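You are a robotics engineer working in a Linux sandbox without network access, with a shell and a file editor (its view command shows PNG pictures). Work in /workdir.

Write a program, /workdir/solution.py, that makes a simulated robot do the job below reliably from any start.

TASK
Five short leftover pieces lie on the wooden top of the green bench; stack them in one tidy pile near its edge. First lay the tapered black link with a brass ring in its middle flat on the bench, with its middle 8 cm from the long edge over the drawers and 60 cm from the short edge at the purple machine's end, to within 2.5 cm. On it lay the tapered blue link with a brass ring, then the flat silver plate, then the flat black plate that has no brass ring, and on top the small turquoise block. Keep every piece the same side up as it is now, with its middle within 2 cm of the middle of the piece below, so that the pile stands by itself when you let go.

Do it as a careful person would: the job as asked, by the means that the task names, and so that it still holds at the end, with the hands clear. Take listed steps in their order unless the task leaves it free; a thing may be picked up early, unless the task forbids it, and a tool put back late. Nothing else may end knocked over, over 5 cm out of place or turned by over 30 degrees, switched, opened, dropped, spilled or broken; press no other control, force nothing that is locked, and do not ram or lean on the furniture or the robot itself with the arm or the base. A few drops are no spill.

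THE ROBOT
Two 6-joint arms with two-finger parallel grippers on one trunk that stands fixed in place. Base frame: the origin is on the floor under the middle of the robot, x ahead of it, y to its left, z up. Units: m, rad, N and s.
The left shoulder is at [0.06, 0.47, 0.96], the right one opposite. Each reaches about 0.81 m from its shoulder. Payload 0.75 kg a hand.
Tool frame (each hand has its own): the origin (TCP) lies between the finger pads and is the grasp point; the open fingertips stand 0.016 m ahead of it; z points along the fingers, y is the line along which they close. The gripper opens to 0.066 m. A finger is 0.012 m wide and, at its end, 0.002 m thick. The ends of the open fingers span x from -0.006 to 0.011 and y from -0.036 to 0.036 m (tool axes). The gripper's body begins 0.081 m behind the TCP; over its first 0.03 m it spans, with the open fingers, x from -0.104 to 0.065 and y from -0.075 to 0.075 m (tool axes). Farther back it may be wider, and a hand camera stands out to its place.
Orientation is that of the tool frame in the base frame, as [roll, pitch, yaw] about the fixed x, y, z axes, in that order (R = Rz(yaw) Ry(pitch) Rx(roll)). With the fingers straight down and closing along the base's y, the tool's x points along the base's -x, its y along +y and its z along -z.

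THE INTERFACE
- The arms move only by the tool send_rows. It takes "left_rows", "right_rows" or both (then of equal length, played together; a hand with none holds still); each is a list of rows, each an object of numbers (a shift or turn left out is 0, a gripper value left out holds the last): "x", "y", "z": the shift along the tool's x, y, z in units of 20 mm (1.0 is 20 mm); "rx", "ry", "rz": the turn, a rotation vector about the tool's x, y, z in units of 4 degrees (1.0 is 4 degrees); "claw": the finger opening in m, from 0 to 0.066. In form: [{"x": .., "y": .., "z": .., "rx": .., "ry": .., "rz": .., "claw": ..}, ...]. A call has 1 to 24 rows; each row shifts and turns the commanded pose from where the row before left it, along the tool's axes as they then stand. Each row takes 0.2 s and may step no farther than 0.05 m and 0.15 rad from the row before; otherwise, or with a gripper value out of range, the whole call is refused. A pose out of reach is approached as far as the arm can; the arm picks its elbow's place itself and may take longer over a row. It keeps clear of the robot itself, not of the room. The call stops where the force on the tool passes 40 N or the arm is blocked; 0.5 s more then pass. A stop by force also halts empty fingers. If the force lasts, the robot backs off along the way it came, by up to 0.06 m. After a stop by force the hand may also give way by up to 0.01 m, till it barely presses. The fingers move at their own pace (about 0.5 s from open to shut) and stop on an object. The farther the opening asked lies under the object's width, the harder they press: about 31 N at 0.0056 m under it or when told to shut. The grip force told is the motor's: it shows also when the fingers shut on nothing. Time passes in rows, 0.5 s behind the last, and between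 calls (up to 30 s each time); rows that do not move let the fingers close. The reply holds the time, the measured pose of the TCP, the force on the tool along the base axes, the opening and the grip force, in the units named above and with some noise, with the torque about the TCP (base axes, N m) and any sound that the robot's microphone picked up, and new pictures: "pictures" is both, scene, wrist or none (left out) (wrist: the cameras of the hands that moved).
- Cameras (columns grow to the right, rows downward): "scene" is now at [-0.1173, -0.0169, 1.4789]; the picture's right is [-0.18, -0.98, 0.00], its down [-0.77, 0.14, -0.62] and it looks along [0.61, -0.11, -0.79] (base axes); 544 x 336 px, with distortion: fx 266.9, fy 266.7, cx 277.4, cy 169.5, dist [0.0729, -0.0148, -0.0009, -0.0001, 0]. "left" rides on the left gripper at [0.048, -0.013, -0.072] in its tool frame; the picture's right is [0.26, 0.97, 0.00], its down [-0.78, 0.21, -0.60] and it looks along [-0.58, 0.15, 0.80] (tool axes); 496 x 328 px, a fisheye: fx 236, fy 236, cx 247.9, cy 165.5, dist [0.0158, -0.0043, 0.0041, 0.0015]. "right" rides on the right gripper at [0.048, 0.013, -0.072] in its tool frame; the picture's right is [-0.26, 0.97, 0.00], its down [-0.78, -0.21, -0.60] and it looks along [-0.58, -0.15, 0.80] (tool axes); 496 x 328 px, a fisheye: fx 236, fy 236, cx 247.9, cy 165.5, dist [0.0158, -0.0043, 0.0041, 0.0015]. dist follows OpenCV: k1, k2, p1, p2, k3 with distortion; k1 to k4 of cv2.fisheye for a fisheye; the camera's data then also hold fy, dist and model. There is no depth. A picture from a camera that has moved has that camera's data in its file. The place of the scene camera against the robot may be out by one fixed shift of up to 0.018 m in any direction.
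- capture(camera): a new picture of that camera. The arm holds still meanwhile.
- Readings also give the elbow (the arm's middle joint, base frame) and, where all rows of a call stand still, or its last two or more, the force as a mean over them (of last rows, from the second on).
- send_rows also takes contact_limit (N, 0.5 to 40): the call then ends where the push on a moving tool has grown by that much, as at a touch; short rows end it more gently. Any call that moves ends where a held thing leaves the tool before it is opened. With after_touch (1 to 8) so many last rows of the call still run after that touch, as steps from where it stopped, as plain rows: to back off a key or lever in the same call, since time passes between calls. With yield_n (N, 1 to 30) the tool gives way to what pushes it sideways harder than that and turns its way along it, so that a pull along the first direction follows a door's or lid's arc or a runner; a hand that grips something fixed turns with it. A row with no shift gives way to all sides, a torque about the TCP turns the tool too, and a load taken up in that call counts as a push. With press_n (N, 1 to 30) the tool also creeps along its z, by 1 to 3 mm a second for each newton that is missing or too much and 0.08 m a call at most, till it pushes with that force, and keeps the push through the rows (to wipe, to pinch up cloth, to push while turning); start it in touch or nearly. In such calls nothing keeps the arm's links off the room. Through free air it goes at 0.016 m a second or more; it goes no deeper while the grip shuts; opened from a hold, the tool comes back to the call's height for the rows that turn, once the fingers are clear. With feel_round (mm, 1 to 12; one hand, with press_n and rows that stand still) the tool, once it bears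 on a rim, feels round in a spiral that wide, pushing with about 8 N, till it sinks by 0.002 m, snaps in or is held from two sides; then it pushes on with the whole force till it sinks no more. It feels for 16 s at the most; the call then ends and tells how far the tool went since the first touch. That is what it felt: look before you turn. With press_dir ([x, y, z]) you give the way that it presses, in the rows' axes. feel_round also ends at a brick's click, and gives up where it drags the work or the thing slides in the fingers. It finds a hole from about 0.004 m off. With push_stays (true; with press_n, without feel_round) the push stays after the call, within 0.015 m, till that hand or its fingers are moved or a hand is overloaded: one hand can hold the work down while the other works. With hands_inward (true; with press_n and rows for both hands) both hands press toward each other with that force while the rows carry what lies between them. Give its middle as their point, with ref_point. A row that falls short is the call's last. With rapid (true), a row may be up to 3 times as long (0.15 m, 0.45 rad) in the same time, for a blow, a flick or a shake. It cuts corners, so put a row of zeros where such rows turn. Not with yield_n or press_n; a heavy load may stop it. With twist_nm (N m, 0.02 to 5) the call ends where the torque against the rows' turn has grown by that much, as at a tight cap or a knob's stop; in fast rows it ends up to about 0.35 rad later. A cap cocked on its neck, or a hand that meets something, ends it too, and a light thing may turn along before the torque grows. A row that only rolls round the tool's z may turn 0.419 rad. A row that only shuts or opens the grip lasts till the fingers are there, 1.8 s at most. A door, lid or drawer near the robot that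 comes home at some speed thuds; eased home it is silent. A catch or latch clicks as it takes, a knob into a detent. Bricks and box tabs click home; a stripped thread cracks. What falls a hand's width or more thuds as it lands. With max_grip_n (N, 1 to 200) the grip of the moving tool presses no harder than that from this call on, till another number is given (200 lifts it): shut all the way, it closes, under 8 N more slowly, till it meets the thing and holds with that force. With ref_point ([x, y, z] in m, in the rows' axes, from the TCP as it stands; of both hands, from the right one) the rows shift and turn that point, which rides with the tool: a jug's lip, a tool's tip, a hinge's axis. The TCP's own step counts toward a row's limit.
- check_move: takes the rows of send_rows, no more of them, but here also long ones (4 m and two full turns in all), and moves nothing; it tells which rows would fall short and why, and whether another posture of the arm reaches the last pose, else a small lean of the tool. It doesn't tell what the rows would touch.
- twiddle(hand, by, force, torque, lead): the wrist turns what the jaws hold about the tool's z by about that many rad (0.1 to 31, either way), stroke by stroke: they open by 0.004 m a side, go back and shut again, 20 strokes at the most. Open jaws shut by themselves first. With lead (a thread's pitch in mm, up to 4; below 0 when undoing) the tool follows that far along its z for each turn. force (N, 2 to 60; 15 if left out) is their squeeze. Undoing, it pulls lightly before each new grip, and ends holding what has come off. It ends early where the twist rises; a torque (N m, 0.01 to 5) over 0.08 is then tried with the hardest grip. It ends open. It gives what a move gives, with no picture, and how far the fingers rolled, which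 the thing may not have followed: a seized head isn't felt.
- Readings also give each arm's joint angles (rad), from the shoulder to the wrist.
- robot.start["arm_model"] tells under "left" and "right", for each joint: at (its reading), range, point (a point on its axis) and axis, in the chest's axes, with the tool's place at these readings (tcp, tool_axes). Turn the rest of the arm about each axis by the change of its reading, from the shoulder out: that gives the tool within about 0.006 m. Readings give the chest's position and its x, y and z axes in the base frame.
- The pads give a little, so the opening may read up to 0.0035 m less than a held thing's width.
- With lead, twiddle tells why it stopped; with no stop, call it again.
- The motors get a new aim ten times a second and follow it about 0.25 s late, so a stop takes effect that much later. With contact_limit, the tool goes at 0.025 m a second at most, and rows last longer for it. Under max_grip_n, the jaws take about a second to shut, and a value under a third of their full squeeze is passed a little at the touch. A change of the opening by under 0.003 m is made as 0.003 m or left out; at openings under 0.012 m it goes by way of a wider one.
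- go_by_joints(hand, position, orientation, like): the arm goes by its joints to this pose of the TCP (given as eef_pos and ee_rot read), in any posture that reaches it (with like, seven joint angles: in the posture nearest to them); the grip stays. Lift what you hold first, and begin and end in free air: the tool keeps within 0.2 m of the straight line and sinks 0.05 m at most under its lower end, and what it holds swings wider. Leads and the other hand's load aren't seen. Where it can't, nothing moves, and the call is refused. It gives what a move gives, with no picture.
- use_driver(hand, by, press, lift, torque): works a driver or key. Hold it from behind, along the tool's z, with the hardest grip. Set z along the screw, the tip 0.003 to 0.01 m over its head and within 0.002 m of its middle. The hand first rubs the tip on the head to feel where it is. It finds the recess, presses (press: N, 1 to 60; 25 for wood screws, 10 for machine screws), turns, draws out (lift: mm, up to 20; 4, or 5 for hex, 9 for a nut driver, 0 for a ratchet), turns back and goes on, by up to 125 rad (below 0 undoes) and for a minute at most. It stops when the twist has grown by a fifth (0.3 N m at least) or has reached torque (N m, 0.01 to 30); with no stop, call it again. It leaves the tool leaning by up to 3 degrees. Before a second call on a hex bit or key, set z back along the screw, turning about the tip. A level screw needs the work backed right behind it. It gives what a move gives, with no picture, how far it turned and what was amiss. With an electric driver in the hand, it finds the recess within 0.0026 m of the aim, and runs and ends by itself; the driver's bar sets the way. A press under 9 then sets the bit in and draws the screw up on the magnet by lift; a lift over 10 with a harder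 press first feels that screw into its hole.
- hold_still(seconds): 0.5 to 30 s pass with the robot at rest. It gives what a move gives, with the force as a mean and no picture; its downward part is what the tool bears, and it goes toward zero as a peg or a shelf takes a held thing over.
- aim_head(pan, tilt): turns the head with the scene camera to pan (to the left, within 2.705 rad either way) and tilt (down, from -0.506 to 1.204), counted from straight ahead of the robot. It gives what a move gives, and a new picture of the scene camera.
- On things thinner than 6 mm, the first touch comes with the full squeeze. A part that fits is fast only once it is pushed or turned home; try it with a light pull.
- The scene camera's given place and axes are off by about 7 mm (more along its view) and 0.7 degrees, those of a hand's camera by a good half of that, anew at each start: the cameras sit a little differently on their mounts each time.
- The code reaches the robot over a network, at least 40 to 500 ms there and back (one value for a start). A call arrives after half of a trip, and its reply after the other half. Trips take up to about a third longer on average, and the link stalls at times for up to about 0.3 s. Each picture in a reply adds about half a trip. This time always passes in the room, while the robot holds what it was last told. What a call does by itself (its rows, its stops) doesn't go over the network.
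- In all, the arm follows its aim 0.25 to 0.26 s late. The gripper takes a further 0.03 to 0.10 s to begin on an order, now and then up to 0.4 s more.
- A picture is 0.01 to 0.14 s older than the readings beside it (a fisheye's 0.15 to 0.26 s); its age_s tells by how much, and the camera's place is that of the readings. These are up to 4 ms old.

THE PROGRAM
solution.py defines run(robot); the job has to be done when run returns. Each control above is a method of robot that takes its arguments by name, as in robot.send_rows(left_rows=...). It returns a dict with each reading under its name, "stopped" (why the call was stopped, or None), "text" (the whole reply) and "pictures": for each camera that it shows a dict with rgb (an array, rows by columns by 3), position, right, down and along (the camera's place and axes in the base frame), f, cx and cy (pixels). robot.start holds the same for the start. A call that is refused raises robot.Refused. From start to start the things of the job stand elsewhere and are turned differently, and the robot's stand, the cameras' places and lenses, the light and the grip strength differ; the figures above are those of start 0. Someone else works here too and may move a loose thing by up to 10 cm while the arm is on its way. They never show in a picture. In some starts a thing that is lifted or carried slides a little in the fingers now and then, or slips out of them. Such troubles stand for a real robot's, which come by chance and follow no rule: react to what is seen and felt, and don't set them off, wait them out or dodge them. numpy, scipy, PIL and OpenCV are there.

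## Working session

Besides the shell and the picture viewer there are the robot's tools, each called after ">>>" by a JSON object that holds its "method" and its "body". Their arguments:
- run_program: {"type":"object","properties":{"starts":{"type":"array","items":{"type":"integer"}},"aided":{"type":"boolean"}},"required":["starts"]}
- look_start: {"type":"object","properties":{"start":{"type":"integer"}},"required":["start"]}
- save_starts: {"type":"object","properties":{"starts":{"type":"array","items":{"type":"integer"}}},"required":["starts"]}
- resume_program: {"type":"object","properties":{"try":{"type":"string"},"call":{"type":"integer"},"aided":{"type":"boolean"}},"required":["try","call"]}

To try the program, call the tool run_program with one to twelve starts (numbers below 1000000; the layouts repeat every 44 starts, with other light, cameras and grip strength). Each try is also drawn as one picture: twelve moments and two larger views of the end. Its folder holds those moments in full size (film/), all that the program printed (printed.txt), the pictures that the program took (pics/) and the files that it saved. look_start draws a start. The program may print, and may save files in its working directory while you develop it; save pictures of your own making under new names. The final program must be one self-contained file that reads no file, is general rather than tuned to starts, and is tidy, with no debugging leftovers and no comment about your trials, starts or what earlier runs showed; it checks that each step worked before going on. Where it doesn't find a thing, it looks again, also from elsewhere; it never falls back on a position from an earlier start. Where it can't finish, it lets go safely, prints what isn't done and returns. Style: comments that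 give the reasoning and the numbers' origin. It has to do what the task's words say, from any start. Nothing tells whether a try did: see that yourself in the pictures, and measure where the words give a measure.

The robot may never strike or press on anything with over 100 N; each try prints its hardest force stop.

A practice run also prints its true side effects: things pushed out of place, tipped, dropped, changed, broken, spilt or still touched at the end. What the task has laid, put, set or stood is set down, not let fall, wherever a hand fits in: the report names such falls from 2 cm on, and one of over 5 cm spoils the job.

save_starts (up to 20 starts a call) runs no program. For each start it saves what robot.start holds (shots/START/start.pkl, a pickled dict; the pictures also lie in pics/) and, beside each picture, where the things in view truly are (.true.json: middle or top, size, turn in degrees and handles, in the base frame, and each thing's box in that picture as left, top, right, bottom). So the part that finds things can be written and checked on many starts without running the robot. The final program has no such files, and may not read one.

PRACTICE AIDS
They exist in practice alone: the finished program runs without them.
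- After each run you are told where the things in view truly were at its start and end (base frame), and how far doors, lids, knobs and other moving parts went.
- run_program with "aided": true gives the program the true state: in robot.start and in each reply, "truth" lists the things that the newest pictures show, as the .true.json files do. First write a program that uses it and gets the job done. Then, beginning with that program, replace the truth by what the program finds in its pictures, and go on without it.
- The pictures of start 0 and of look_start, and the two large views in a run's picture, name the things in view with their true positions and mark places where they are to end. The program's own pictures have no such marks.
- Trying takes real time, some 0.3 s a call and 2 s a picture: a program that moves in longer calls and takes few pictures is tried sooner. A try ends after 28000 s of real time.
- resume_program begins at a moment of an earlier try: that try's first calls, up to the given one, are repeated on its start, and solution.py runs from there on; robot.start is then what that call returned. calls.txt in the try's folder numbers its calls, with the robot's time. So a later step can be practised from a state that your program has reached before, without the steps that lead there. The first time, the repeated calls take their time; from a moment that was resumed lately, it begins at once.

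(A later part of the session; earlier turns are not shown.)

>>> {"method": "run_program", "body": {"starts": [675,676,678,679,680,683,684,685,686,687,694,699]}}

```text
start 675: the program ran to its end; ended at 446 s after 237 calls; force stops 0; side effects: none; picture: runs/031_start675/film.png
truly, at the start (base frame, m): rocker link middle [0.3, -0.083, 0.908], turned 90.0 degrees; wheel bench middle [0.594, 0.25, 0.45], turned -90.0 degrees; rocker link middle [0.282, 0.214, 0.908], turned 90.0 degrees; brake adapter middle [0.351, -0.234, 0.905], turned 90.0 degrees; brake adapter middle [0.501, 0.241, 0.905], turned -180.0 degrees; hose block middle [0.572, 0.096, 0.91], turned 90.0 degrees; spoke clamp jaw middle [0.472, -0.33, 0.965], slid to 0.0 (shut 0.0, open 0.034); gauge needle middle [0.672, 0.145, 1.07], turned to 135.0 degrees (shut 0.0, open 270.0); rotor feeler middle [0.664, 0.125, 0.995], slid to 0.0 (shut 0.0, open 0.02); spoke clamp lever middle [0.54, -0.33, 1.002], turned to 0.0 degrees (shut 0.0, open 60.0); spoke tension meter middle [0.423, 0.55, 0.91], turned -90.0 degrees; thread rolling die middle [0.514, -0.404, 0.962], turned to 0.0 degrees (shut 0.0, open 360.0); wheel bench upper right drawer middle [0.491, -0.114, 0.714], slid to 0.0 (shut 0.0, open 0.38); rotor on the gauge middle [0.747, 0.067, 1.05], turned to 0.0 degrees (shut 0.0, open 360.0); rag middle [0.68, -0.147, 0.903], its own corners [[0.749, -0.217, 0.906], [0.751, -0.079, 0.905], [0.612, -0.076, 0.903], [0.61, -0.215, 0.904]], 100% lying open
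truly, at the end (base frame, m): rocker link middle [0.333, 0.056, 0.908], turned 91.0 degrees; wheel bench middle [0.594, 0.25, 0.45], turned -90.0 degrees; rocker link middle [0.333, 0.055, 0.924], turned 90.0 degrees; brake adapter middle [0.334, 0.055, 0.937], turned 90.0 degrees; brake adapter middle [0.335, 0.055, 0.947], turned -90.0 degrees; hose block middle [0.34, 0.055, 0.962], turned 92.0 degrees; red spoke key middle [0.35, 0.75, 0.904], turned -70.0 degrees; spoke tension meter middle [0.423, 0.55, 0.91], turned -90.0 degrees; rim feeler middle [0.538, 0.83, 1.09], slid to 0.0 (shut 0.0, open 0.02); spoke threader crank middle [0.5, -0.503, 0.944], turned to 0.0 degrees (shut 0.0, open 360.0); thread rolling die middle [0.514, -0.404, 0.962], turned to 0.0 degrees (shut 0.0, open 360.0)
truly, parts that move: spoke clamp jaw slides from 0 (shut) to 34 (open) mm: 0 at the start, 0 to 0 on the way, 0 at the end; gauge needle turns from 0 (shut) to 270 (open) degrees: 135 at the start, 135 to 135 on the way, 135 at the end; rotor feeler slides from 0 (shut) to 20 (open) mm: 0 at the start, 0 to 0 on the way, 0 at the end; spoke clamp lever turns from 0 (shut) to 60 (open) degrees: 0 at the start, 0 to 0 on the way, 0 at the end; thread rolling die turns from 0 (shut) to 360 (open) degrees: 0 at the start, 0 to 0 on the way, 0 at the end; wheel bench upper right drawer slides from 0 (shut) to 380 (open) mm: 0 at the start, 0 to 0 on the way, 0 at the end; rotor on the gauge turns from 0 (shut) to 360 (open) degrees: 0 at the start, 0 to 0 on the way, 0 at the end; rim feeler slides from 0 (shut) to 20 (open) mm: 0 at the start, 0 to 0 on the way, 0 at the end
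Setback: stopped in row 1 (left hand): the held thing left the tool; the commanded pose is now the measured one
The pile stands.

start 676: the program ran to its end; ended at 386 s after 209 calls; force stops 0; side effects: none; picture: runs/031_start676/film.png
truly, at the start (base frame, m): rocker link middle [0.481, -0.009, 0.908], turned 90.0 degrees; wheel bench middle [0.644, 0.2, 0.45], turned -90.0 degrees; rocker link middle [0.36, 0.15, 0.908], turned 90.0 degrees; brake adapter middle [0.415, -0.115, 0.905], turned 90.0 degrees; brake adapter middle [0.431, 0.302, 0.905], turned -180.0 degrees; hose block middle [0.584, 0.198, 0.91], turned 90.0 degrees; spoke tension meter middle [0.4, 0.581, 0.91], turned -90.0 degrees; gauge needle middle [0.722, 0.095, 1.07], turned to 135.0 degrees (shut 0.0, open 270.0); spoke clamp jaw middle [0.522, -0.38, 0.965], slid to 0.0 (shut 0.0, open 0.034); rotor feeler middle [0.714, 0.075, 0.995], slid to 0.0 (shut 0.0, open 0.02); red spoke key middle [0.4, 0.7, 0.904], turned -70.0 degrees
truly, at the end (base frame, m): rocker link middle [0.387, 0.002, 0.908], turned 89.0 degrees; wheel bench middle [0.644, 0.2, 0.45], turned -90.0 degrees; rocker link middle [0.389, -0.001, 0.924], turned 88.0 degrees; brake adapter middle [0.391, 0.001, 0.937], turned 88.0 degrees; brake adapter middle [0.392, -0.002, 0.947], turned -92.0 degrees; hose block middle [0.393, -0.005, 0.962], turned 88.0 degrees; red spoke key middle [0.4, 0.7, 0.904], turned -70.0 degrees; spoke tension meter middle [0.4, 0.581, 0.91], turned -90.0 degrees; rim feeler middle [0.588, 0.78, 1.09], slid to 0.0 (shut 0.0, open 0.02); spoke threader crank middle [0.55, -0.553, 0.944], turned to 0.0 degrees (shut 0.0, open 360.0); thread rolling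 die middle [0.564, -0.454, 0.962], turned to 0.0 degrees (shut 0.0, open 360.0)
truly, parts that move: gauge needle turns from 0 (shut) to 270 (open) degrees: 135 at the start, 135 to 135 on the way, 135 at the end; spoke clamp jaw slides from 0 (shut) to 34 (open) mm: 0 at the start, 0 to 0 on the way, 0 at the end; rotor feeler slides from 0 (shut) to 20 (open) mm: 0 at the start, 0 to 0 on the way, 0 at the end; spoke threader crank turns from 0 (shut) to 360 (open) degrees: 0 at the start, 0 to 0 on the way, 0 at the end; rim feeler slides from 0 (shut) to 20 (open) mm: 0 at the start, 0 to 0 on the way, 0 at the end; thread rolling die turns from 0 (shut) to 360 (open) degrees: 0 at the start, 0 to 0 on the way, 0 at the end; spoke clamp lever turns from 0 (shut) to 60 (open) degrees: 0 at the start, 0 to 0 on the way, 0 at the end; rotor on the gauge turns from 0 (shut) to 360 (open) degrees: 0 at the start, 0 to 0 on the way, 0 at the end
The pile stands.

start 678: the program ran to its end; ended at 439 s after 223 calls; force stops 0; side effects: none; picture: runs/031_start678/film.png
truly, at the start (base frame, m): rocker link middle [0.435, -0.256, 0.908], turned 90.0 degrees; wheel bench middle [0.594, 0.05, 0.45], turned -90.0 degrees; rocker link middle [0.443, -0.015, 0.908], turned 90.0 degrees; brake adapter middle [0.313, -0.275, 0.905], turned 90.0 degrees; brake adapter middle [0.32, 0.145, 0.905], turned -180.0 degrees; hose block middle [0.502, -0.096, 0.91], turned 90.0 degrees; spoke clamp jaw middle [0.472, -0.53, 0.965], slid to 0.0 (shut 0.0, open 0.034); spoke tension meter middle [0.444, 0.35, 0.91], turned -90.0 degrees; gauge needle middle [0.672, -0.055, 1.07], turned to 135.0 degrees (shut 0.0, open 270.0); rotor feeler middle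 [0.664, -0.075, 0.995], slid to 0.0 (shut 0.0, open 0.02); thread rolling die middle [0.514, -0.604, 0.962], turned to 0.0 degrees (shut 0.0, open 360.0)
truly, at the end (base frame, m): rocker link middle [0.332, -0.149, 0.908], turned 90.0 degrees; wheel bench middle [0.594, 0.05, 0.45], turned -90.0 degrees; rocker link middle [0.335, -0.151, 0.924], turned 91.0 degrees; brake adapter middle [0.337, -0.151, 0.937], turned 91.0 degrees; brake adapter middle [0.337, -0.151, 0.947], turned -89.0 degrees; hose block middle [0.337, -0.15, 0.962], turned 92.0 degrees; red spoke key middle [0.35, 0.55, 0.904], turned -70.0 degrees; spoke threader crank middle [0.5, -0.703, 0.944], turned to 0.0 degrees (shut 0.0, open 360.0); spoke clamp jaw middle [0.472, -0.53, 0.965], slid to 0.0 (shut 0.0, open 0.034); thread rolling die middle [0.514, -0.604, 0.962], turned to 0.0 degrees (shut 0.0, open 360.0); spoke clamp lever middle [0.54, -0.53, 1.002], turned to 0.0 degrees (shut 0.0, open 60.0)
truly, parts that move: spoke clamp jaw slides from 0 (shut) to 34 (open) mm: 0 at the start, 0 to 0 on the way, 0 at the end; gauge needle turns from 0 (shut) to 270 (open) degrees: 135 at the start, 135 to 135 on the way, 135 at the end; rotor feeler slides from 0 (shut) to 20 (open) mm: 0 at the start, 0 to 0 on the way, 0 at the end; thread rolling die turns from 0 (shut) to 360 (open) degrees: 0 at the start, 0 to 0 on the way, 0 at the end; rim feeler slides from 0 (shut) to 20 (open) mm: 0 at the start, 0 to 0 on the way, 0 at the end; spoke threader crank turns from 0 (shut) to 360 (open) degrees: 0 at the start, 0 to 0 on the way, 0 at the end; spoke clamp lever turns from 0 (shut) to 60 (open) degrees: 0 at the start, 0 to 0 on the way, 0 at the end; rotor on the gauge turns from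 0 (shut) to 360 (open) degrees: 0 at the start, 0 to 0 on the way, 0 at the end
Setback: the blue link isn't where it was
The pile stands.

start 679: the program ran to its end; ended at 472 s after 246 calls; force stops 0; side effects: none; picture: runs/031_start679/film.png
truly, at the start (base frame, m): rocker link middle [0.486, 0.047, 0.908], turned 90.0 degrees; wheel bench middle [0.644, 0.3, 0.45], turned -90.0 degrees; rocker link middle [0.375, 0.236, 0.908], turned 90.0 degrees; brake adapter middle [0.334, -0.143, 0.905], turned 90.0 degrees; brake adapter middle [0.518, 0.258, 0.905], turned -180.0 degrees; hose block middle [0.658, 0.134, 0.91], turned 90.0 degrees; spoke clamp lever middle [0.59, -0.28, 1.002], turned to 0.0 degrees (shut 0.0, open 60.0); rotor feeler middle [0.714, 0.175, 0.995], slid to 0.0 (shut 0.0, open 0.02); wheel bench upper right drawer middle [0.541, -0.064, 0.714], slid to 0.0 (shut 0.0, open 0.38)
truly, at the end (base frame, m): rocker link middle [0.383, 0.098, 0.908], turned 90.0 degrees; wheel bench middle [0.644, 0.3, 0.45], turned -90.0 degrees; rocker link middle [0.382, 0.096, 0.924], turned 88.0 degrees; brake adapter middle [0.383, 0.099, 0.937], turned 88.0 degrees; brake adapter middle [0.384, 0.097, 0.947], turned -92.0 degrees; hose block middle [0.384, 0.101, 0.962], turned 87.0 degrees; red spoke key middle [0.4, 0.8, 0.904], turned -70.0 degrees; spoke tension meter middle [0.454, 0.6, 0.91], turned -90.0 degrees; rim feeler middle [0.588, 0.88, 1.09], slid to 0.0 (shut 0.0, open 0.02)
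truly, parts that move: spoke clamp lever turns from 0 (shut) to 60 (open) degrees: 0 at the start, 0 to 0 on the way, 0 at the end; rotor feeler slides from 0 (shut) to 20 (open) mm: 0 at the start, 0 to 0 on the way, 0 at the end; wheel bench upper right drawer slides from 0 (shut) to 380 (open) mm: 0 at the start, 0 to 0 on the way, 0 at the end; spoke threader crank turns from 0 (shut) to 360 (open) degrees: 0 at the start, 0 to 0 on the way, 0 at the end; rim feeler slides from 0 (shut) to 20 (open) mm: 0 at the start, 0 to 0 on the way, 0 at the end; rotor on the gauge turns from 0 (shut) to 360 (open) degrees: 0 at the start, 0 to 0 on the way, 0 at the end; spoke clamp jaw slides from 0 (shut) to 34 (open) mm: 0 at the start, 0 to 0 on the way, 0 at the end; thread rolling die turns from 0 (shut) to 360 (open) degrees: 0 at the start, 0 to 0 on the way, 0 at the end
Setback: stopped in row 5 (left hand): the held thing left the tool; the commanded pose is now the measured one
The pile stands.

start 680: the program ran to its end; ended at 426 s after 213 calls; force stops 0; side effects: none; picture: runs/031_start680/film.png
truly, at the start (base frame, m): rocker link middle [0.394, 0.045, 0.908], turned 90.0 degrees; wheel bench middle [0.644, 0.3, 0.45], turned -90.0 degrees; rocker link middle [0.379, 0.261, 0.908], turned 90.0 degrees; brake adapter middle [0.42, -0.185, 0.905], turned 90.0 degrees; brake adapter middle [0.461, 0.458, 0.905], turned -180.0 degrees; hose block middle [0.487, 0.208, 0.91], turned 90.0 degrees; spoke clamp jaw middle [0.522, -0.28, 0.965], slid to 0.0 (shut 0.0, open 0.034); spoke clamp lever middle [0.59, -0.28, 1.002], turned to 0.0 degrees (shut 0.0, open 60.0); spoke tension meter middle [0.472, 0.6, 0.91], turned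 -90.0 degrees; wheel bench upper right drawer middle [0.541, -0.064, 0.714], slid to 0.0 (shut 0.0, open 0.38)
truly, at the end (base frame, m): rocker link middle [0.384, 0.099, 0.908], turned 90.0 degrees; wheel bench middle [0.644, 0.3, 0.45], turned -90.0 degrees; rocker link middle [0.385, 0.098, 0.924], turned 90.0 degrees; brake adapter middle [0.388, 0.101, 0.937], turned 90.0 degrees; brake adapter middle [0.389, 0.099, 0.947], turned -90.0 degrees; hose block middle [0.39, 0.099, 0.962], turned 90.0 degrees; red spoke key middle [0.4, 0.8, 0.904], turned -70.0 degrees; spoke tension meter middle [0.472, 0.6, 0.91], turned -90.0 degrees; rim feeler middle [0.588, 0.88, 1.09], slid to 0.0 (shut 0.0, open 0.02); spoke threader crank middle [0.55, -0.453, 0.944], turned to 0.0 degrees (shut 0.0, open 360.0)
truly, parts that move: spoke clamp jaw slides from 0 (shut) to 34 (open) mm: 0 at the start, 0 to 0 on the way, 0 at the end; spoke clamp lever turns from 0 (shut) to 60 (open) degrees: 0 at the start, 0 to 0 on the way, 0 at the end; wheel bench upper right drawer slides from 0 (shut) to 380 (open) mm: 0 at the start, 0 to 0 on the way, 0 at the end; rim feeler slides from 0 (shut) to 20 (open) mm: 0 at the start, 0 to 0 on the way, 0 at the end; gauge needle turns from 0 (shut) to 270 (open) degrees: 135 at the start, 135 to 135 on the way, 135 at the end; spoke threader crank turns from 0 (shut) to 360 (open) degrees: 0 at the start, 0 to 0 on the way, 0 at the end; rotor feeler slides from 0 (shut) to 20 (open) mm: 0 at the start, 0 to 0 on the way, 0 at the end; rotor on the gauge turns from 0 (shut) to 360 (open) degrees: 0 at the start, 0 to 0 on the way, 0 at the end
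The pile stands.

start 683: the program ran to its end; ended at 479 s after 215 calls; force stops 0; side effects: none; picture: runs/031_start683/film.png
truly, at the start (base frame, m): rocker link middle [0.437, -0.035, 0.908], turned 90.0 degrees; wheel bench middle [0.644, 0.1, 0.45], turned -90.0 degrees; rocker link middle [0.334, 0.03, 0.908], turned 90.0 degrees; brake adapter middle [0.322, -0.32, 0.905], turned 90.0 degrees; brake adapter middle [0.448, 0.246, 0.905], turned -180.0 degrees; hose block middle [0.503, 0.036, 0.91], turned 90.0 degrees; spoke clamp jaw middle [0.522, -0.48, 0.965], slid to 0.0 (shut 0.0, open 0.034); spoke clamp lever middle [0.59, -0.48, 1.002], turned to 0.0 degrees (shut 0.0, open 60.0); spoke tension meter middle [0.4, 0.479, 0.91], turned -90.0 degrees; wheel bench upper right drawer middle [0.541, -0.264, 0.714], slid to 0.0 (shut 0.0, open 0.38); rotor feeler middle [0.714, -0.025, 0.995], slid to 0.0 (shut 0.0, open 0.02)
truly, at the end (base frame, m): rocker link middle [0.383, -0.097, 0.908], turned 90.0 degrees; wheel bench middle [0.644, 0.1, 0.45], turned -90.0 degrees; rocker link middle [0.384, -0.095, 0.924], turned 89.0 degrees; brake adapter middle [0.383, -0.096, 0.937], turned 90.0 degrees; brake adapter middle [0.388, -0.09, 0.947], turned 89.0 degrees; hose block middle [0.389, -0.093, 0.962], turned 90.0 degrees; red spoke key middle [0.4, 0.6, 0.904], turned -70.0 degrees; spoke tension meter middle [0.4, 0.479, 0.91], turned -90.0 degrees; rim feeler middle [0.588, 0.68, 1.09], slid to 0.0 (shut 0.0, open 0.02); spoke threader crank middle [0.55, -0.653, 0.944], turned to 0.0 degrees (shut 0.0, open 360.0); spoke clamp jaw middle [0.522, -0.48, 0.965], slid to 0.0 (shut 0.0, open 0.034); thread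 rolling die middle [0.564, -0.554, 0.962], turned to 0.0 degrees (shut 0.0, open 360.0); spoke clamp lever middle [0.59, -0.48, 1.002], turned to 0.0 degrees (shut 0.0, open 60.0)
truly, parts that move: spoke clamp jaw slides from 0 (shut) to 34 (open) mm: 0 at the start, 0 to 0 on the way, 0 at the end; spoke clamp lever turns from 0 (shut) to 60 (open) degrees: 0 at the start, 0 to 0 on the way, 0 at the end; wheel bench upper right drawer slides from 0 (shut) to 380 (open) mm: 0 at the start, 0 to 0 on the way, 0 at the end; rotor feeler slides from 0 (shut) to 20 (open) mm: 0 at the start, 0 to 0 on the way, 0 at the end; rim feeler slides from 0 (shut) to 20 (open) mm: 0 at the start, 0 to 0 on the way, 0 at the end; spoke threader crank turns from 0 (shut) to 360 (open) degrees: 0 at the start, 0 to 0 on the way, 0 at the end; thread rolling die turns from 0 (shut) to 360 (open) degrees: 0 at the start, 0 to 0 on the way, 0 at the end; rotor on the gauge turns from 0 (shut) to 360 (open) degrees: 0 at the start, 0 to 0 on the way, 0 at the end
Setback: the black link isn't where it was
The pile stands.

start 684: the program ran to its end; ended at 668 s after 302 calls; force stops 0; side effects: none; picture: runs/031_start684/film.png
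truly, at the start (base frame, m): rocker link middle [0.48, 0.087, 0.908], turned 90.0 degrees; wheel bench middle [0.694, 0.3, 0.45], turned -90.0 degrees; rocker link middle [0.44, 0.292, 0.908], turned 90.0 degrees; brake adapter middle [0.416, -0.106, 0.905], turned 90.0 degrees; brake adapter middle [0.456, 0.457, 0.905], turned -180.0 degrees; hose block middle [0.561, 0.09, 0.91], turned 90.0 degrees; spoke threader crank middle [0.6, -0.453, 0.944], turned to 0.0 degrees (shut 0.0, open 360.0); spoke tension meter middle [0.45, 0.669, 0.91], turned -90.0 degrees; spoke clamp jaw middle [0.572, -0.28, 0.965], slid to 0.0 (shut 0.0, open 0.034); rotor feeler middle [0.764, 0.175, 0.995], slid to 0.0 (shut 0.0, open 0.02); spoke clamp lever middle [0.64, -0.28, 1.002], turned to 0.0 degrees (shut 0.0, open 60.0); red spoke key middle [0.45, 0.8, 0.904], turned -70.0 degrees
truly, at the end (base frame, m): rocker link middle [0.432, 0.1, 0.908], turned 90.0 degrees; wheel bench middle [0.694, 0.3, 0.45], turned -90.0 degrees; rocker link middle [0.431, 0.1, 0.924], turned 90.0 degrees; brake adapter middle [0.434, 0.097, 0.937], turned 91.0 degrees; brake adapter middle [0.435, 0.097, 0.947], turned -89.0 degrees; hose block middle [0.437, 0.096, 0.962], turned 91.0 degrees; spoke tension meter middle [0.45, 0.669, 0.91], turned -90.0 degrees; red spoke key middle [0.45, 0.8, 0.904], turned -70.0 degrees; rim feeler middle [0.638, 0.88, 1.09], slid to 0.0 (shut 0.0, open 0.02)
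truly, parts that move: spoke threader crank turns from 0 (shut) to 360 (open) degrees: 0 at the start, 0 to 0 on the way, 0 at the end; spoke clamp jaw slides from 0 (shut) to 34 (open) mm: 0 at the start, 0 to 0 on the way, 0 at the end; rotor feeler slides from 0 (shut) to 20 (open) mm: 0 at the start, 0 to 0 on the way, 0 at the end; spoke clamp lever turns from 0 (shut) to 60 (open) degrees: 0 at the start, 0 to 0 on the way, 0 at the end; rim feeler slides from 0 (shut) to 20 (open) mm: 0 at the start, 0 to 0 on the way, 0 at the end; rotor on the gauge turns from 0 (shut) to 360 (open) degrees: 0 at the start, 0 to 0 on the way, 0 at the end; wheel bench upper right drawer slides from 0 (shut) to 380 (open) mm: 0 at the start, 0 to 0 on the way, 0 at the end; wheel bench lower right drawer slides from 0 (shut) to 380 (open) mm: 0 at the start, 0 to 0 on the way, 0 at the end
Setback: stopped in row 3 (left hand): the held thing left the tool; the commanded pose is now the measured one
Setback: stopped in row 6 (left hand): the held thing left the tool; the commanded pose is now the measured one
Setback: the silver plate isn't where it was
The pile stands.

start 685: the program ran to its end; ended at 447 s after 236 calls; force stops 0; side effects: none; picture: runs/031_start685/film.png
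truly, at the start (base frame, m): rocker link middle [0.393, -0.037, 0.908], turned 90.0 degrees; wheel bench middle [0.694, 0.2, 0.45], turned -90.0 degrees; rocker link middle [0.481, 0.149, 0.908], turned 90.0 degrees; brake adapter middle [0.491, -0.122, 0.905], turned 90.0 degrees; brake adapter middle [0.5, 0.255, 0.905], turned -180.0 degrees; hose block middle [0.622, 0.168, 0.91], turned 90.0 degrees
truly, at the end (base frame, m): rocker link middle [0.433, -0.002, 0.908], turned 89.0 degrees; wheel bench middle [0.694, 0.2, 0.45], turned -90.0 degrees; rocker link middle [0.432, -0.004, 0.924], turned 89.0 degrees; brake adapter middle [0.434, -0.004, 0.937], turned 88.0 degrees; brake adapter middle [0.434, -0.005, 0.947], turned 88.0 degrees; hose block middle [0.435, -0.002, 0.962], turned 88.0 degrees; red spoke key middle [0.45, 0.7, 0.904], turned -70.0 degrees; spoke tension meter middle [0.45, 0.573, 0.91], turned -90.0 degrees; rim feeler middle [0.638, 0.78, 1.09], slid to 0.0 (shut 0.0, open 0.02); spoke threader crank middle [0.6, -0.553, 0.944], turned to 0.0 degrees (shut 0.0, open 360.0)
truly, parts that move: spoke threader crank turns from 0 (shut) to 360 (open) degrees: 0 at the start, 0 to 0 on the way, 0 at the end; rim feeler slides from 0 (shut) to 20 (open) mm: 0 at the start, 0 to 0 on the way, 0 at the end; rotor feeler slides from 0 (shut) to 20 (open) mm: 0 at the start, 0 to 0 on the way, 0 at the end; spoke clamp jaw slides from 0 (shut) to 34 (open) mm: 0 at the start, 0 to 0 on the way, 0 at the end; wheel bench upper right drawer slides from 0 (shut) to 380 (open) mm: 0 at the start, 0 to 0 on the way, 0 at the end; wheel bench lower right drawer slides from 0 (shut) to 380 (open) mm: 0 at the start, 0 to 0 on the way, 0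 at the end; spoke clamp lever turns from 0 (shut) to 60 (open) degrees: 0 at the start, 0 to 0 on the way, 0 at the end; rotor on the gauge turns from 0 (shut) to 360 (open) degrees: 0 at the start, 0 to 0 on the way, 0 at the end
Setback: the silver plate isn't where it was
The pile stands.

start 686: the program ran to its end; ended at 468 s after 217 calls; force stops 0; side effects: none; picture: runs/031_start686/film.png
truly, at the start (base frame, m): rocker link middle [0.416, 0.012, 0.908], turned 90.0 degrees; wheel bench middle [0.594, 0.25, 0.45], turned -90.0 degrees; rocker link middle [0.443, 0.266, 0.908], turned 90.0 degrees; brake adapter middle [0.37, -0.283, 0.905], turned 90.0 degrees; brake adapter middle [0.399, 0.392, 0.905], turned -180.0 degrees; hose block middle [0.613, 0.06, 0.91], turned 90.0 degrees; gauge needle middle [0.672, 0.145, 1.07], turned to 135.0 degrees (shut 0.0, open 270.0); spoke tension meter middle [0.39, 0.55, 0.91], turned -90.0 degrees; spoke clamp jaw middle [0.472, -0.33, 0.965], slid to 0.0 (shut 0.0, open 0.034); rotor feeler middle [0.664, 0.125, 0.995], slid to 0.0 (shut 0.0, open 0.02); spoke clamp lever middle [0.54, -0.33, 1.002], turned to 0.0 degrees (shut 0.0, open 60.0); thread rolling die middle [0.515, -0.404, 0.962], turned to 0.0 degrees (shut 0.0, open 360.0); wheel bench upper right drawer middle [0.491, -0.114, 0.714], slid to 0.0 (shut 0.0, open 0.38); rotor on the gauge middle [0.747, 0.067, 1.05], turned to 0.0 degrees (shut 0.0, open 360.0); rag middle [0.68, -0.147, 0.903], its own corners [[0.749, -0.216, 0.906], [0.751, -0.079, 0.905], [0.613, -0.076, 0.903], [0.61, -0.215, 0.904]], 100% lying open
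truly, at the end (base frame, m): rocker link middle [0.331, 0.052, 0.908], turned 90.0 degrees; wheel bench middle [0.594, 0.25, 0.45], turned -90.0 degrees; rocker link middle [0.331, 0.051, 0.924], turned 90.0 degrees; brake adapter middle [0.334, 0.052, 0.937], turned 90.0 degrees; brake adapter middle [0.334, 0.05, 0.947], turned -90.0 degrees; hose block middle [0.334, 0.051, 0.962], turned 89.0 degrees; red spoke key middle [0.35, 0.75, 0.904], turned -70.0 degrees; spoke tension meter middle [0.39, 0.55, 0.91], turned -90.0 degrees; rim feeler middle [0.538, 0.83, 1.09], slid to 0.0 (shut 0.0, open 0.02); spoke threader crank middle [0.5, -0.503, 0.944], turned to 0.0 degrees (shut 0.0, open 360.0); thread rolling die middle [0.515, -0.404, 0.962], turned to 0.0 degrees (shut 0.0, open 360.0)
truly, parts that move: gauge needle turns from 0 (shut) to 270 (open) degrees: 135 at the start, 135 to 135 on the way, 135 at the end; spoke clamp jaw slides from 0 (shut) to 34 (open) mm: 0 at the start, 0 to 0 on the way, 0 at the end; rotor feeler slides from 0 (shut) to 20 (open) mm: 0 at the start, 0 to 0 on the way, 0 at the end; spoke clamp lever turns from 0 (shut) to 60 (open) degrees: 0 at the start, 0 to 0 on the way, 0 at the end; thread rolling die turns from 0 (shut) to 360 (open) degrees: 0 at the start, 0 to 0 on the way, 0 at the end; wheel bench upper right drawer slides from 0 (shut) to 380 (open) mm: 0 at the start, 0 to 0 on the way, 0 at the end; rotor on the gauge turns from 0 (shut) to 360 (open) degrees: 0 at the start, 0 to 0 on the way, 0 at the end; rim feeler slides from 0 (shut) to 20 (open) mm: 0 at the start, 0 to 0 on the way, 0 at the end
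The pile stands.

start 687: the program ran to its end; ended at 580 s after 265 calls; force stops 0; side effects: none; picture: runs/031_start687/film.png
truly, at the start (base frame, m): rocker link middle [0.426, 0.063, 0.908], turned 90.0 degrees; wheel bench middle [0.694, 0.3, 0.45], turned -90.0 degrees; rocker link middle [0.533, 0.181, 0.908], turned 90.0 degrees; brake adapter middle [0.525, -0.24, 0.905], turned 90.0 degrees; brake adapter middle [0.471, 0.325, 0.905], turned -180.0 degrees; hose block middle [0.589, 0.192, 0.91], turned 90.0 degrees; spoke clamp jaw middle [0.572, -0.28, 0.965], slid to 0.0 (shut 0.0, open 0.034); spoke clamp lever middle [0.64, -0.28, 1.002], turned to 0.0 degrees (shut 0.0, open 60.0)
truly, at the end (base frame, m): rocker link middle [0.435, 0.099, 0.908], turned 90.0 degrees; wheel bench middle [0.694, 0.3, 0.45], turned -90.0 degrees; rocker link middle [0.437, 0.098, 0.924], turned 90.0 degrees; brake adapter middle [0.44, 0.101, 0.937], turned 89.0 degrees; brake adapter middle [0.44, 0.101, 0.947], turned -91.0 degrees; hose block middle [0.442, 0.1, 0.962], turned 90.0 degrees; red spoke key middle [0.45, 0.8, 0.904], turned -70.0 degrees; spoke tension meter middle [0.512, 0.6, 0.91], turned -90.0 degrees
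truly, parts that move: spoke clamp jaw slides from 0 (shut) to 34 (open) mm: 0 at the start, 0 to 0 on the way, 0 at the end; spoke clamp lever turns from 0 (shut) to 60 (open) degrees: 0 at the start, 0 to 0 on the way, 0 at the end; rim feeler slides from 0 (shut) to 20 (open) mm: 0 at the start, 0 to 0 on the way, 0 at the end; spoke threader crank turns from 0 (shut) to 360 (open) degrees: 0 at the start, 0 to 0 on the way, 0 at the end; rotor feeler slides from 0 (shut) to 20 (open) mm: 0 at the start, 0 to 0 on the way, 0 at the end; wheel bench upper right drawer slides from 0 (shut) to 380 (open) mm: 0 at the start, 0 to 0 on the way, 0 at the end; rotor on the gauge turns from 0 (shut) to 360 (open) degrees: 0 at the start, 0 to 0 on the way, 0 at the end; wheel bench lower right drawer slides from 0 (shut) to 380 (open) mm: 0 at the start, 0 to 0 on the way, 0 at the end
Setback: stopped in row 8 (right hand): the held thing left the tool; the commanded pose is now the measured one
The pile stands.

start 694: the program ran to its end; ended at 3822 s after 1277 calls; force stops 0; side effects: brake adapter on the floor; hose block was dropped, not set down; picture: runs/031_start694/film.png
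truly, at the start (base frame, m): rocker link middle [0.375, -0.04, 0.908], turned 90.0 degrees; wheel bench middle [0.644, 0.2, 0.45], turned -90.0 degrees; rocker link middle [0.358, 0.176, 0.908], turned 90.0 degrees; brake adapter middle [0.488, -0.359, 0.905], turned 90.0 degrees; brake adapter middle [0.536, 0.327, 0.905], turned -180.0 degrees; hose block middle [0.605, -0.077, 0.91], turned 90.0 degrees; spoke clamp jaw middle [0.522, -0.38, 0.965], slid to 0.0 (shut 0.0, open 0.034); spoke clamp lever middle [0.59, -0.38, 1.002], turned to 0.0 degrees (shut 0.0, open 60.0)
truly, at the end (base frame, m): 
truly, parts that move: spoke clamp jaw slides from 0 (shut) to 34 (open) mm: 0 at the start, 0 to 0 on the way, 0 at the end; spoke clamp lever turns from 0 (shut) to 60 (open) degrees: 0 at the start, 0 to 0 on the way, 0 at the end; spoke threader crank turns from 0 (shut) to 360 (open) degrees: 0 at the start, 0 to 0 on the way, 0 at the end; thread rolling die turns from 0 (shut) to 360 (open) degrees: 0 at the start, 0 to 0 on the way, 0 at the end; rim feeler slides from 0 (shut) to 20 (open) mm: 0 at the start, 0 to 0 on the way, 0 at the end; rotor feeler slides from 0 (shut) to 20 (open) mm: 0 at the start, 0 to 0 on the way, 0 at the end; wheel bench upper right drawer slides from 0 (shut) to 380 (open) mm: 0 at the start, 0 to 0 on the way, 0 at the end; rotor on the gauge turns from 0 (shut) to 360 (open) degrees: 0 at the start, 0 to 0 on the way, 0 at the end
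Setback: stopped in row 9 (left hand): the held thing left the tool; the commanded pose is now the measured one
Setback: the black plate isn't where it was
Setback: the black plate isn't where it was
Setback: the black plate isn't where it was
Setback: the black plate isn't where it was
Setback: the black plate isn't where it was
Setback: the black plate isn't where it was
Setback: the black plate isn't where it was
Setback: the black plate isn't where it was
Setback: the black plate isn't where it was
Setback: the black plate isn't where it was
Setback: the black plate isn't where it was
Setback: the black plate isn't where it was
Setback: the black plate isn't where it was
Setback: the black plate isn't where it was
Setback: the black plate isn't where it was
Not in place: silver plate, black plate, turquoise block

start 699: the program ran to its end; ended at 513 s after 263 calls; force stops 0; side effects: none; picture: runs/031_start699/film.png
truly, at the start (base frame, m): rocker link middle [0.508, -0.103, 0.908], turned 90.0 degrees; wheel bench middle [0.694, 0.15, 0.45], turned -90.0 degrees; rocker link middle [0.417, 0.139, 0.908], turned 90.0 degrees; brake adapter middle [0.522, -0.329, 0.905], turned 90.0 degrees; brake adapter middle [0.493, 0.181, 0.905], turned -180.0 degrees; hose block middle [0.639, -0.135, 0.91], turned 90.0 degrees; spoke threader crank middle [0.6, -0.603, 0.944], turned to 0.0 degrees (shut 0.0, open 360.0); thread rolling die middle [0.614, -0.504, 0.962], turned to 0.0 degrees (shut 0.0, open 360.0); spoke clamp jaw middle [0.572, -0.43, 0.965], slid to 0.0 (shut 0.0, open 0.034)
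truly, at the end (base frame, m): rocker link middle [0.433, -0.048, 0.908], turned 90.0 degrees; wheel bench middle [0.694, 0.15, 0.45], turned -90.0 degrees; rocker link middle [0.435, -0.05, 0.924], turned 90.0 degrees; brake adapter middle [0.436, -0.05, 0.937], turned 90.0 degrees; brake adapter middle [0.438, -0.05, 0.947], turned 89.0 degrees; hose block middle [0.439, -0.05, 0.962], turned 89.0 degrees; red spoke key middle [0.45, 0.65, 0.904], turned -70.0 degrees; rim feeler middle [0.638, 0.73, 1.09], slid to 0.0 (shut 0.0, open 0.02); spoke threader crank middle [0.6, -0.603, 0.944], turned to 0.0 degrees (shut 0.0, open 360.0); spoke tension meter middle [0.532, 0.45, 0.91], turned -90.0 degrees
truly, parts that move: spoke threader crank turns from 0 (shut) to 360 (open) degrees: 0 at the start, 0 to 0 on the way, 0 at the end; thread rolling die turns from 0 (shut) to 360 (open) degrees: 0 at the start, 0 to 0 on the way, 0 at the end; spoke clamp jaw slides from 0 (shut) to 34 (open) mm: 0 at the start, 0 to 0 on the way, 0 at the end; rim feeler slides from 0 (shut) to 20 (open) mm: 0 at the start, 0 to 0 on the way, 0 at the end; spoke clamp lever turns from 0 (shut) to 60 (open) degrees: 0 at the start, 0 to 0 on the way, 0 at the end; rotor feeler slides from 0 (shut) to 20 (open) mm: 0 at the start, 0 to 0 on the way, 0 at the end; rotor on the gauge turns from 0 (shut) to 360 (open) degrees: 0 at the start, 0 to 0 on the way, 0 at the end; wheel bench upper right drawer slides from 0 (shut) to 380 (open) mm: 0 at the start, 0 to 0 on the way, 0 at the end
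Setback: the blue link isn't where it was
The pile stands.
```

```bash
cd /workdir; ls runs/031_start694/pics | grep png | head -110 | sed 's/.png//' | tr '\n' ' '
```

```text
000_left 000_right 000_scene 008_left 017_right 018_scene 019_scene 020_scene 029_right 032_right 035_right 040_right 044_right 054_right 058_right 067_scene 074_left 077_left 080_left 085_left 089_left 092_left 1000_left 1009_right 1018_left 1027_right 1038_left 103_left 1045_scene 1046_scene 1047_scene 1052_right 1062_left 1071_right 107_left 1080_left 1089_right 1099_right 1106_scene 1107_scene 1108_scene 1113_right 1123_left 1132_right 1141_left 114_scene 1150_right 1161_right 1169_scene 1170_scene 1171_scene 1176_right 1186_left 1195_right 1204_left 1213_right 121_right 1223_left 1232_scene 1233_scene 1234_scene 1239_right 123_right 1249_left 1258_right 1267_left 1276_right 1285_right 1293_scene 1294_scene 1295_scene 1300_right 1310_left 1319_right 131_right 1328_left 1337_right 138_scene 144_right 146_right 149_right 154_right 157_right 161_right 164_right 173_right 177_right 184_scene 189_left 192_left 195_left 199_left 206_left 211_scene 217_left 220_left 223_left 227_left 230_left 233_left 240_left 244_left 251_scene 256_right 258_right 268_right 275_scene 280_right 282_right 290_right 
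```

View /workdir/runs/031_start694/film.png

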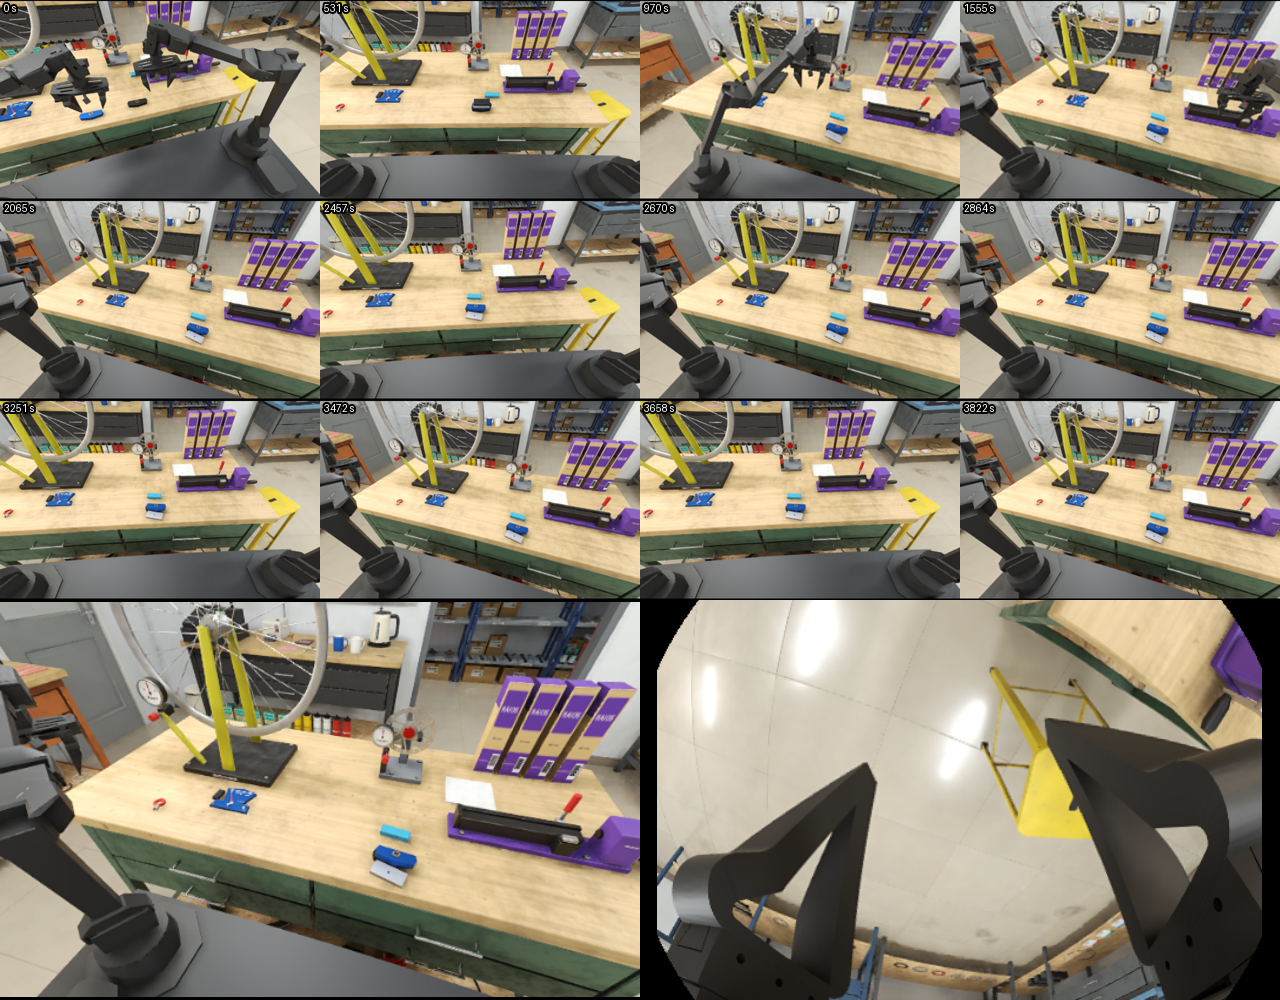

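```bash
cd /workdir && ls runs | tail -15 && ls runs/031_start694/pics | grep png | sed -n 1,200p | tr '\n' ' ' && wc -l src/*.py
```

```text
030_start627
030_start629
030_start630
031_start675
031_start676
031_start678
031_start679
031_start680
031_start683
031_start684
031_start685
031_start686
031_start687
031_start694
031_start699
000_left.png 000_right.png 000_scene.png 008_left.png 017_right.png 018_scene.png 019_scene.png 020_scene.png 029_right.png 032_right.png 035_right.png 040_right.png 044_right.png 054_right.png 058_right.png 067_scene.png 074_left.png 077_left.png 080_left.png 085_left.png 089_left.png 092_left.png 1000_left.png 1009_right.png 1018_left.png 1027_right.png 1038_left.png 103_left.png 1045_scene.png 1046_scene.png 1047_scene.png 1052_right.png 1062_left.png 1071_right.png 107_left.png 1080_left.png 1089_right.png 1099_right.png 1106_scene.png 1107_scene.png 1108_scene.png 1113_right.png 1123_left.png 1132_right.png 1141_left.png 114_scene.png 1150_right.png 1161_right.png 1169_scene.png 1170_scene.png 1171_scene.png 1176_right.png 1186_left.png 1195_right.png 1204_left.png 1213_right.png 121_right.png 1223_left.png 1232_scene.png 1233_scene.png 1234_scene.png 1239_right.png 123_right.png 1249_left.png 1258_right.png 1267_left.png 1276_right.png 1285_right.png 1293_scene.png 1294_scene.png 1295_scene.png 1300_right.png 1310_left.png 1319_right.png 131_right.png 1328_left.png 1337_right.png 138_scene.png 144_right.png 146_right.png 149_right.png 154_right.png 157_right.png 161_right.png 164_right.png 173_right.png 177_right.png 184_scene.png 189_left.png 192_left.png 195_left.png 199_left.png 206_left.png 211_scene.png 217_left.png 220_left.png 223_left.png 227_left.png 230_left.png 233_left.png 240_left.png 244_left.png 251_scene.png 256_right.png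 258_right.png 268_right.png 275_scene.png 280_right.png 282_right.png 290_right.png 295_scene.png 302_right.png 304_right.png 312_right.png 318_scene.png 323_right.png 326_right.png 329_right.png 334_right.png 337_right.png 340_right.png 345_right.png 348_right.png 354_scene.png 355_scene.png 356_scene.png 361_right.png 372_left.png 381_right.png 391_left.png 401_right.png 412_left.png 420_scene.png 421_scene.png 422_scene.png 427_right.png 438_left.png 447_right.png 457_left.png 466_right.png 477_right.png 485_scene.png 486_scene.png 487_scene.png 492_right.png 502_left.png 512_right.png 521_left.png 531_right.png 540_left.png 548_scene.png 549_scene.png 550_scene.png 555_right.png 565_left.png 575_right.png 584_left.png 593_right.png 603_right.png 611_scene.png 612_scene.png 613_scene.png 618_right.png 628_left.png 637_right.png 647_left.png 656_right.png 667_left.png 674_scene.png 675_scene.png 676_scene.png 681_right.png 691_left.png 700_right.png 710_left.png 719_right.png 728_right.png 735_scene.png 736_scene.png 737_scene.png 742_right.png 752_left.png 761_right.png 770_left.png 780_right.png 790_left.png 798_scene.png 799_scene.png 800_scene.png 805_right.png 815_left.png 824_right.png 833_left.png 843_right.png 853_right.png 861_scene.png 862_scene.png 863_scene.png 868_right.png 878_left.png    21 src/00_head.py
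  114 src/10_geometry.py
   58 src/20_things.py
  289 src/30_vision.py
  270 src/40_arm.py
  325 src/50_world.py
  295 src/60_plan.py
  306 src/70_job.py
 1678 total
```

```bash
cd /workdir && cat runs/031_start694/printed.txt | head -50; sed -n 240,330p runs/031_start694/calls.txt | cut -c1-170
```

```text
Setback: stopped in row 9 (left hand): the held thing left the tool; the commanded pose is now the measured one
Setback: the black plate isn't where it was
Setback: the black plate isn't where it was
Setback: the black plate isn't where it was
Setback: the black plate isn't where it was
Setback: the black plate isn't where it was
Setback: the black plate isn't where it was
Setback: the black plate isn't where it was
Setback: the black plate isn't where it was
Setback: the black plate isn't where it was
Setback: the black plate isn't where it was
Setback: the black plate isn't where it was
Setback: the black plate isn't where it was
Setback: the black plate isn't where it was
Setback: the black plate isn't where it was
Setback: the black plate isn't where it was
Not in place: silver plate, black plate, turquoise block
240 491.2 s send_rows
241 496.1 s send_rows
242 501.3 s send_rows
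243 502.6 s send_rows
244 503.6 s send_rows
245 506.7 s send_rows
246 507.8 s send_rows
247 509.2 s send_rows
248 510.7 s send_rows
249 511.6 s send_rows
250 512.5 s send_rows
251 515.5 s send_rows
252 518.0 s send_rows
253 519.1 s send_rows
254 521.0 s send_rows
255 524.1 s send_rows
256 529.4 s send_rows
257 530.3 s go_by_joints
258 531.4 s aim_head
259 539.5 s send_rows
260 545.0 s send_rows
261 547.0 s send_rows
262 552.7 s send_rows
263 553.8 s send_rows
264 555.1 s send_rows
265 556.2 s send_rows
266 559.1 s send_rows
267 560.2 s send_rows
268 561.8 s send_rows
269 563.2 s send_rows
270 564.1 s send_rows
271 565.0 s send_rows
272 568.1 s send_rows
273 570.4 s send_rows
274 571.5 s send_rows
275 573.5 s send_rows
276 577.8 s send_rows
277 583.3 s send_rows
278 585.4 s send_rows
279 586.3 s go_by_joints
280 587.5 s aim_head
281 594.9 s send_rows
282 599.8 s send_rows
283 604.5 s send_rows
284 605.8 s send_rows
285 606.9 s send_rows
286 609.4 s send_rows
287 610.3 s send_rows
288 611.4 s send_rows
289 613.0 s send_rows
290 615.0 s send_rows
291 616.1 s send_rows
292 617.3 s send_rows
293 618.8 s send_rows
294 620.7 s send_rows
295 621.8 s send_rows
296 624.1 s send_rows
297 625.2 s send_rows
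298 626.3 s send_rows
299 627.4 s send_rows
300 628.7 s send_rows
301 629.8 s send_rows
302 631.2 s send_rows
303 632.7 s send_rows
304 633.6 s send_rows
305 634.5 s send_rows
306 635.5 s send_rows
307 637.5 s send_rows
308 639.8 s send_rows
309 640.9 s send_rows
310 642.7 s send_rows
311 647.8 s send_rows
312 653.0 s send_rows
313 653.9 s go_by_joints
314 655.1 s aim_head
315 660.5 s aim_head
316 667.3 s aim_head
317 674.2 s send_rows
318 679.6 s send_rows
319 685.1 s send_rows
320 687.2 s send_rows
321 688.3 s send_rows
322 692.6 s send_rows
323 698.1 s send_rows
324 699.2 s send_rows
325 704.7 s send_rows
326 705.6 s go_by_joints
327 707.1 s send_rows
328 711.5 s send_rows
329 715.0 s send_rows
330 716.3 s send_rows
```

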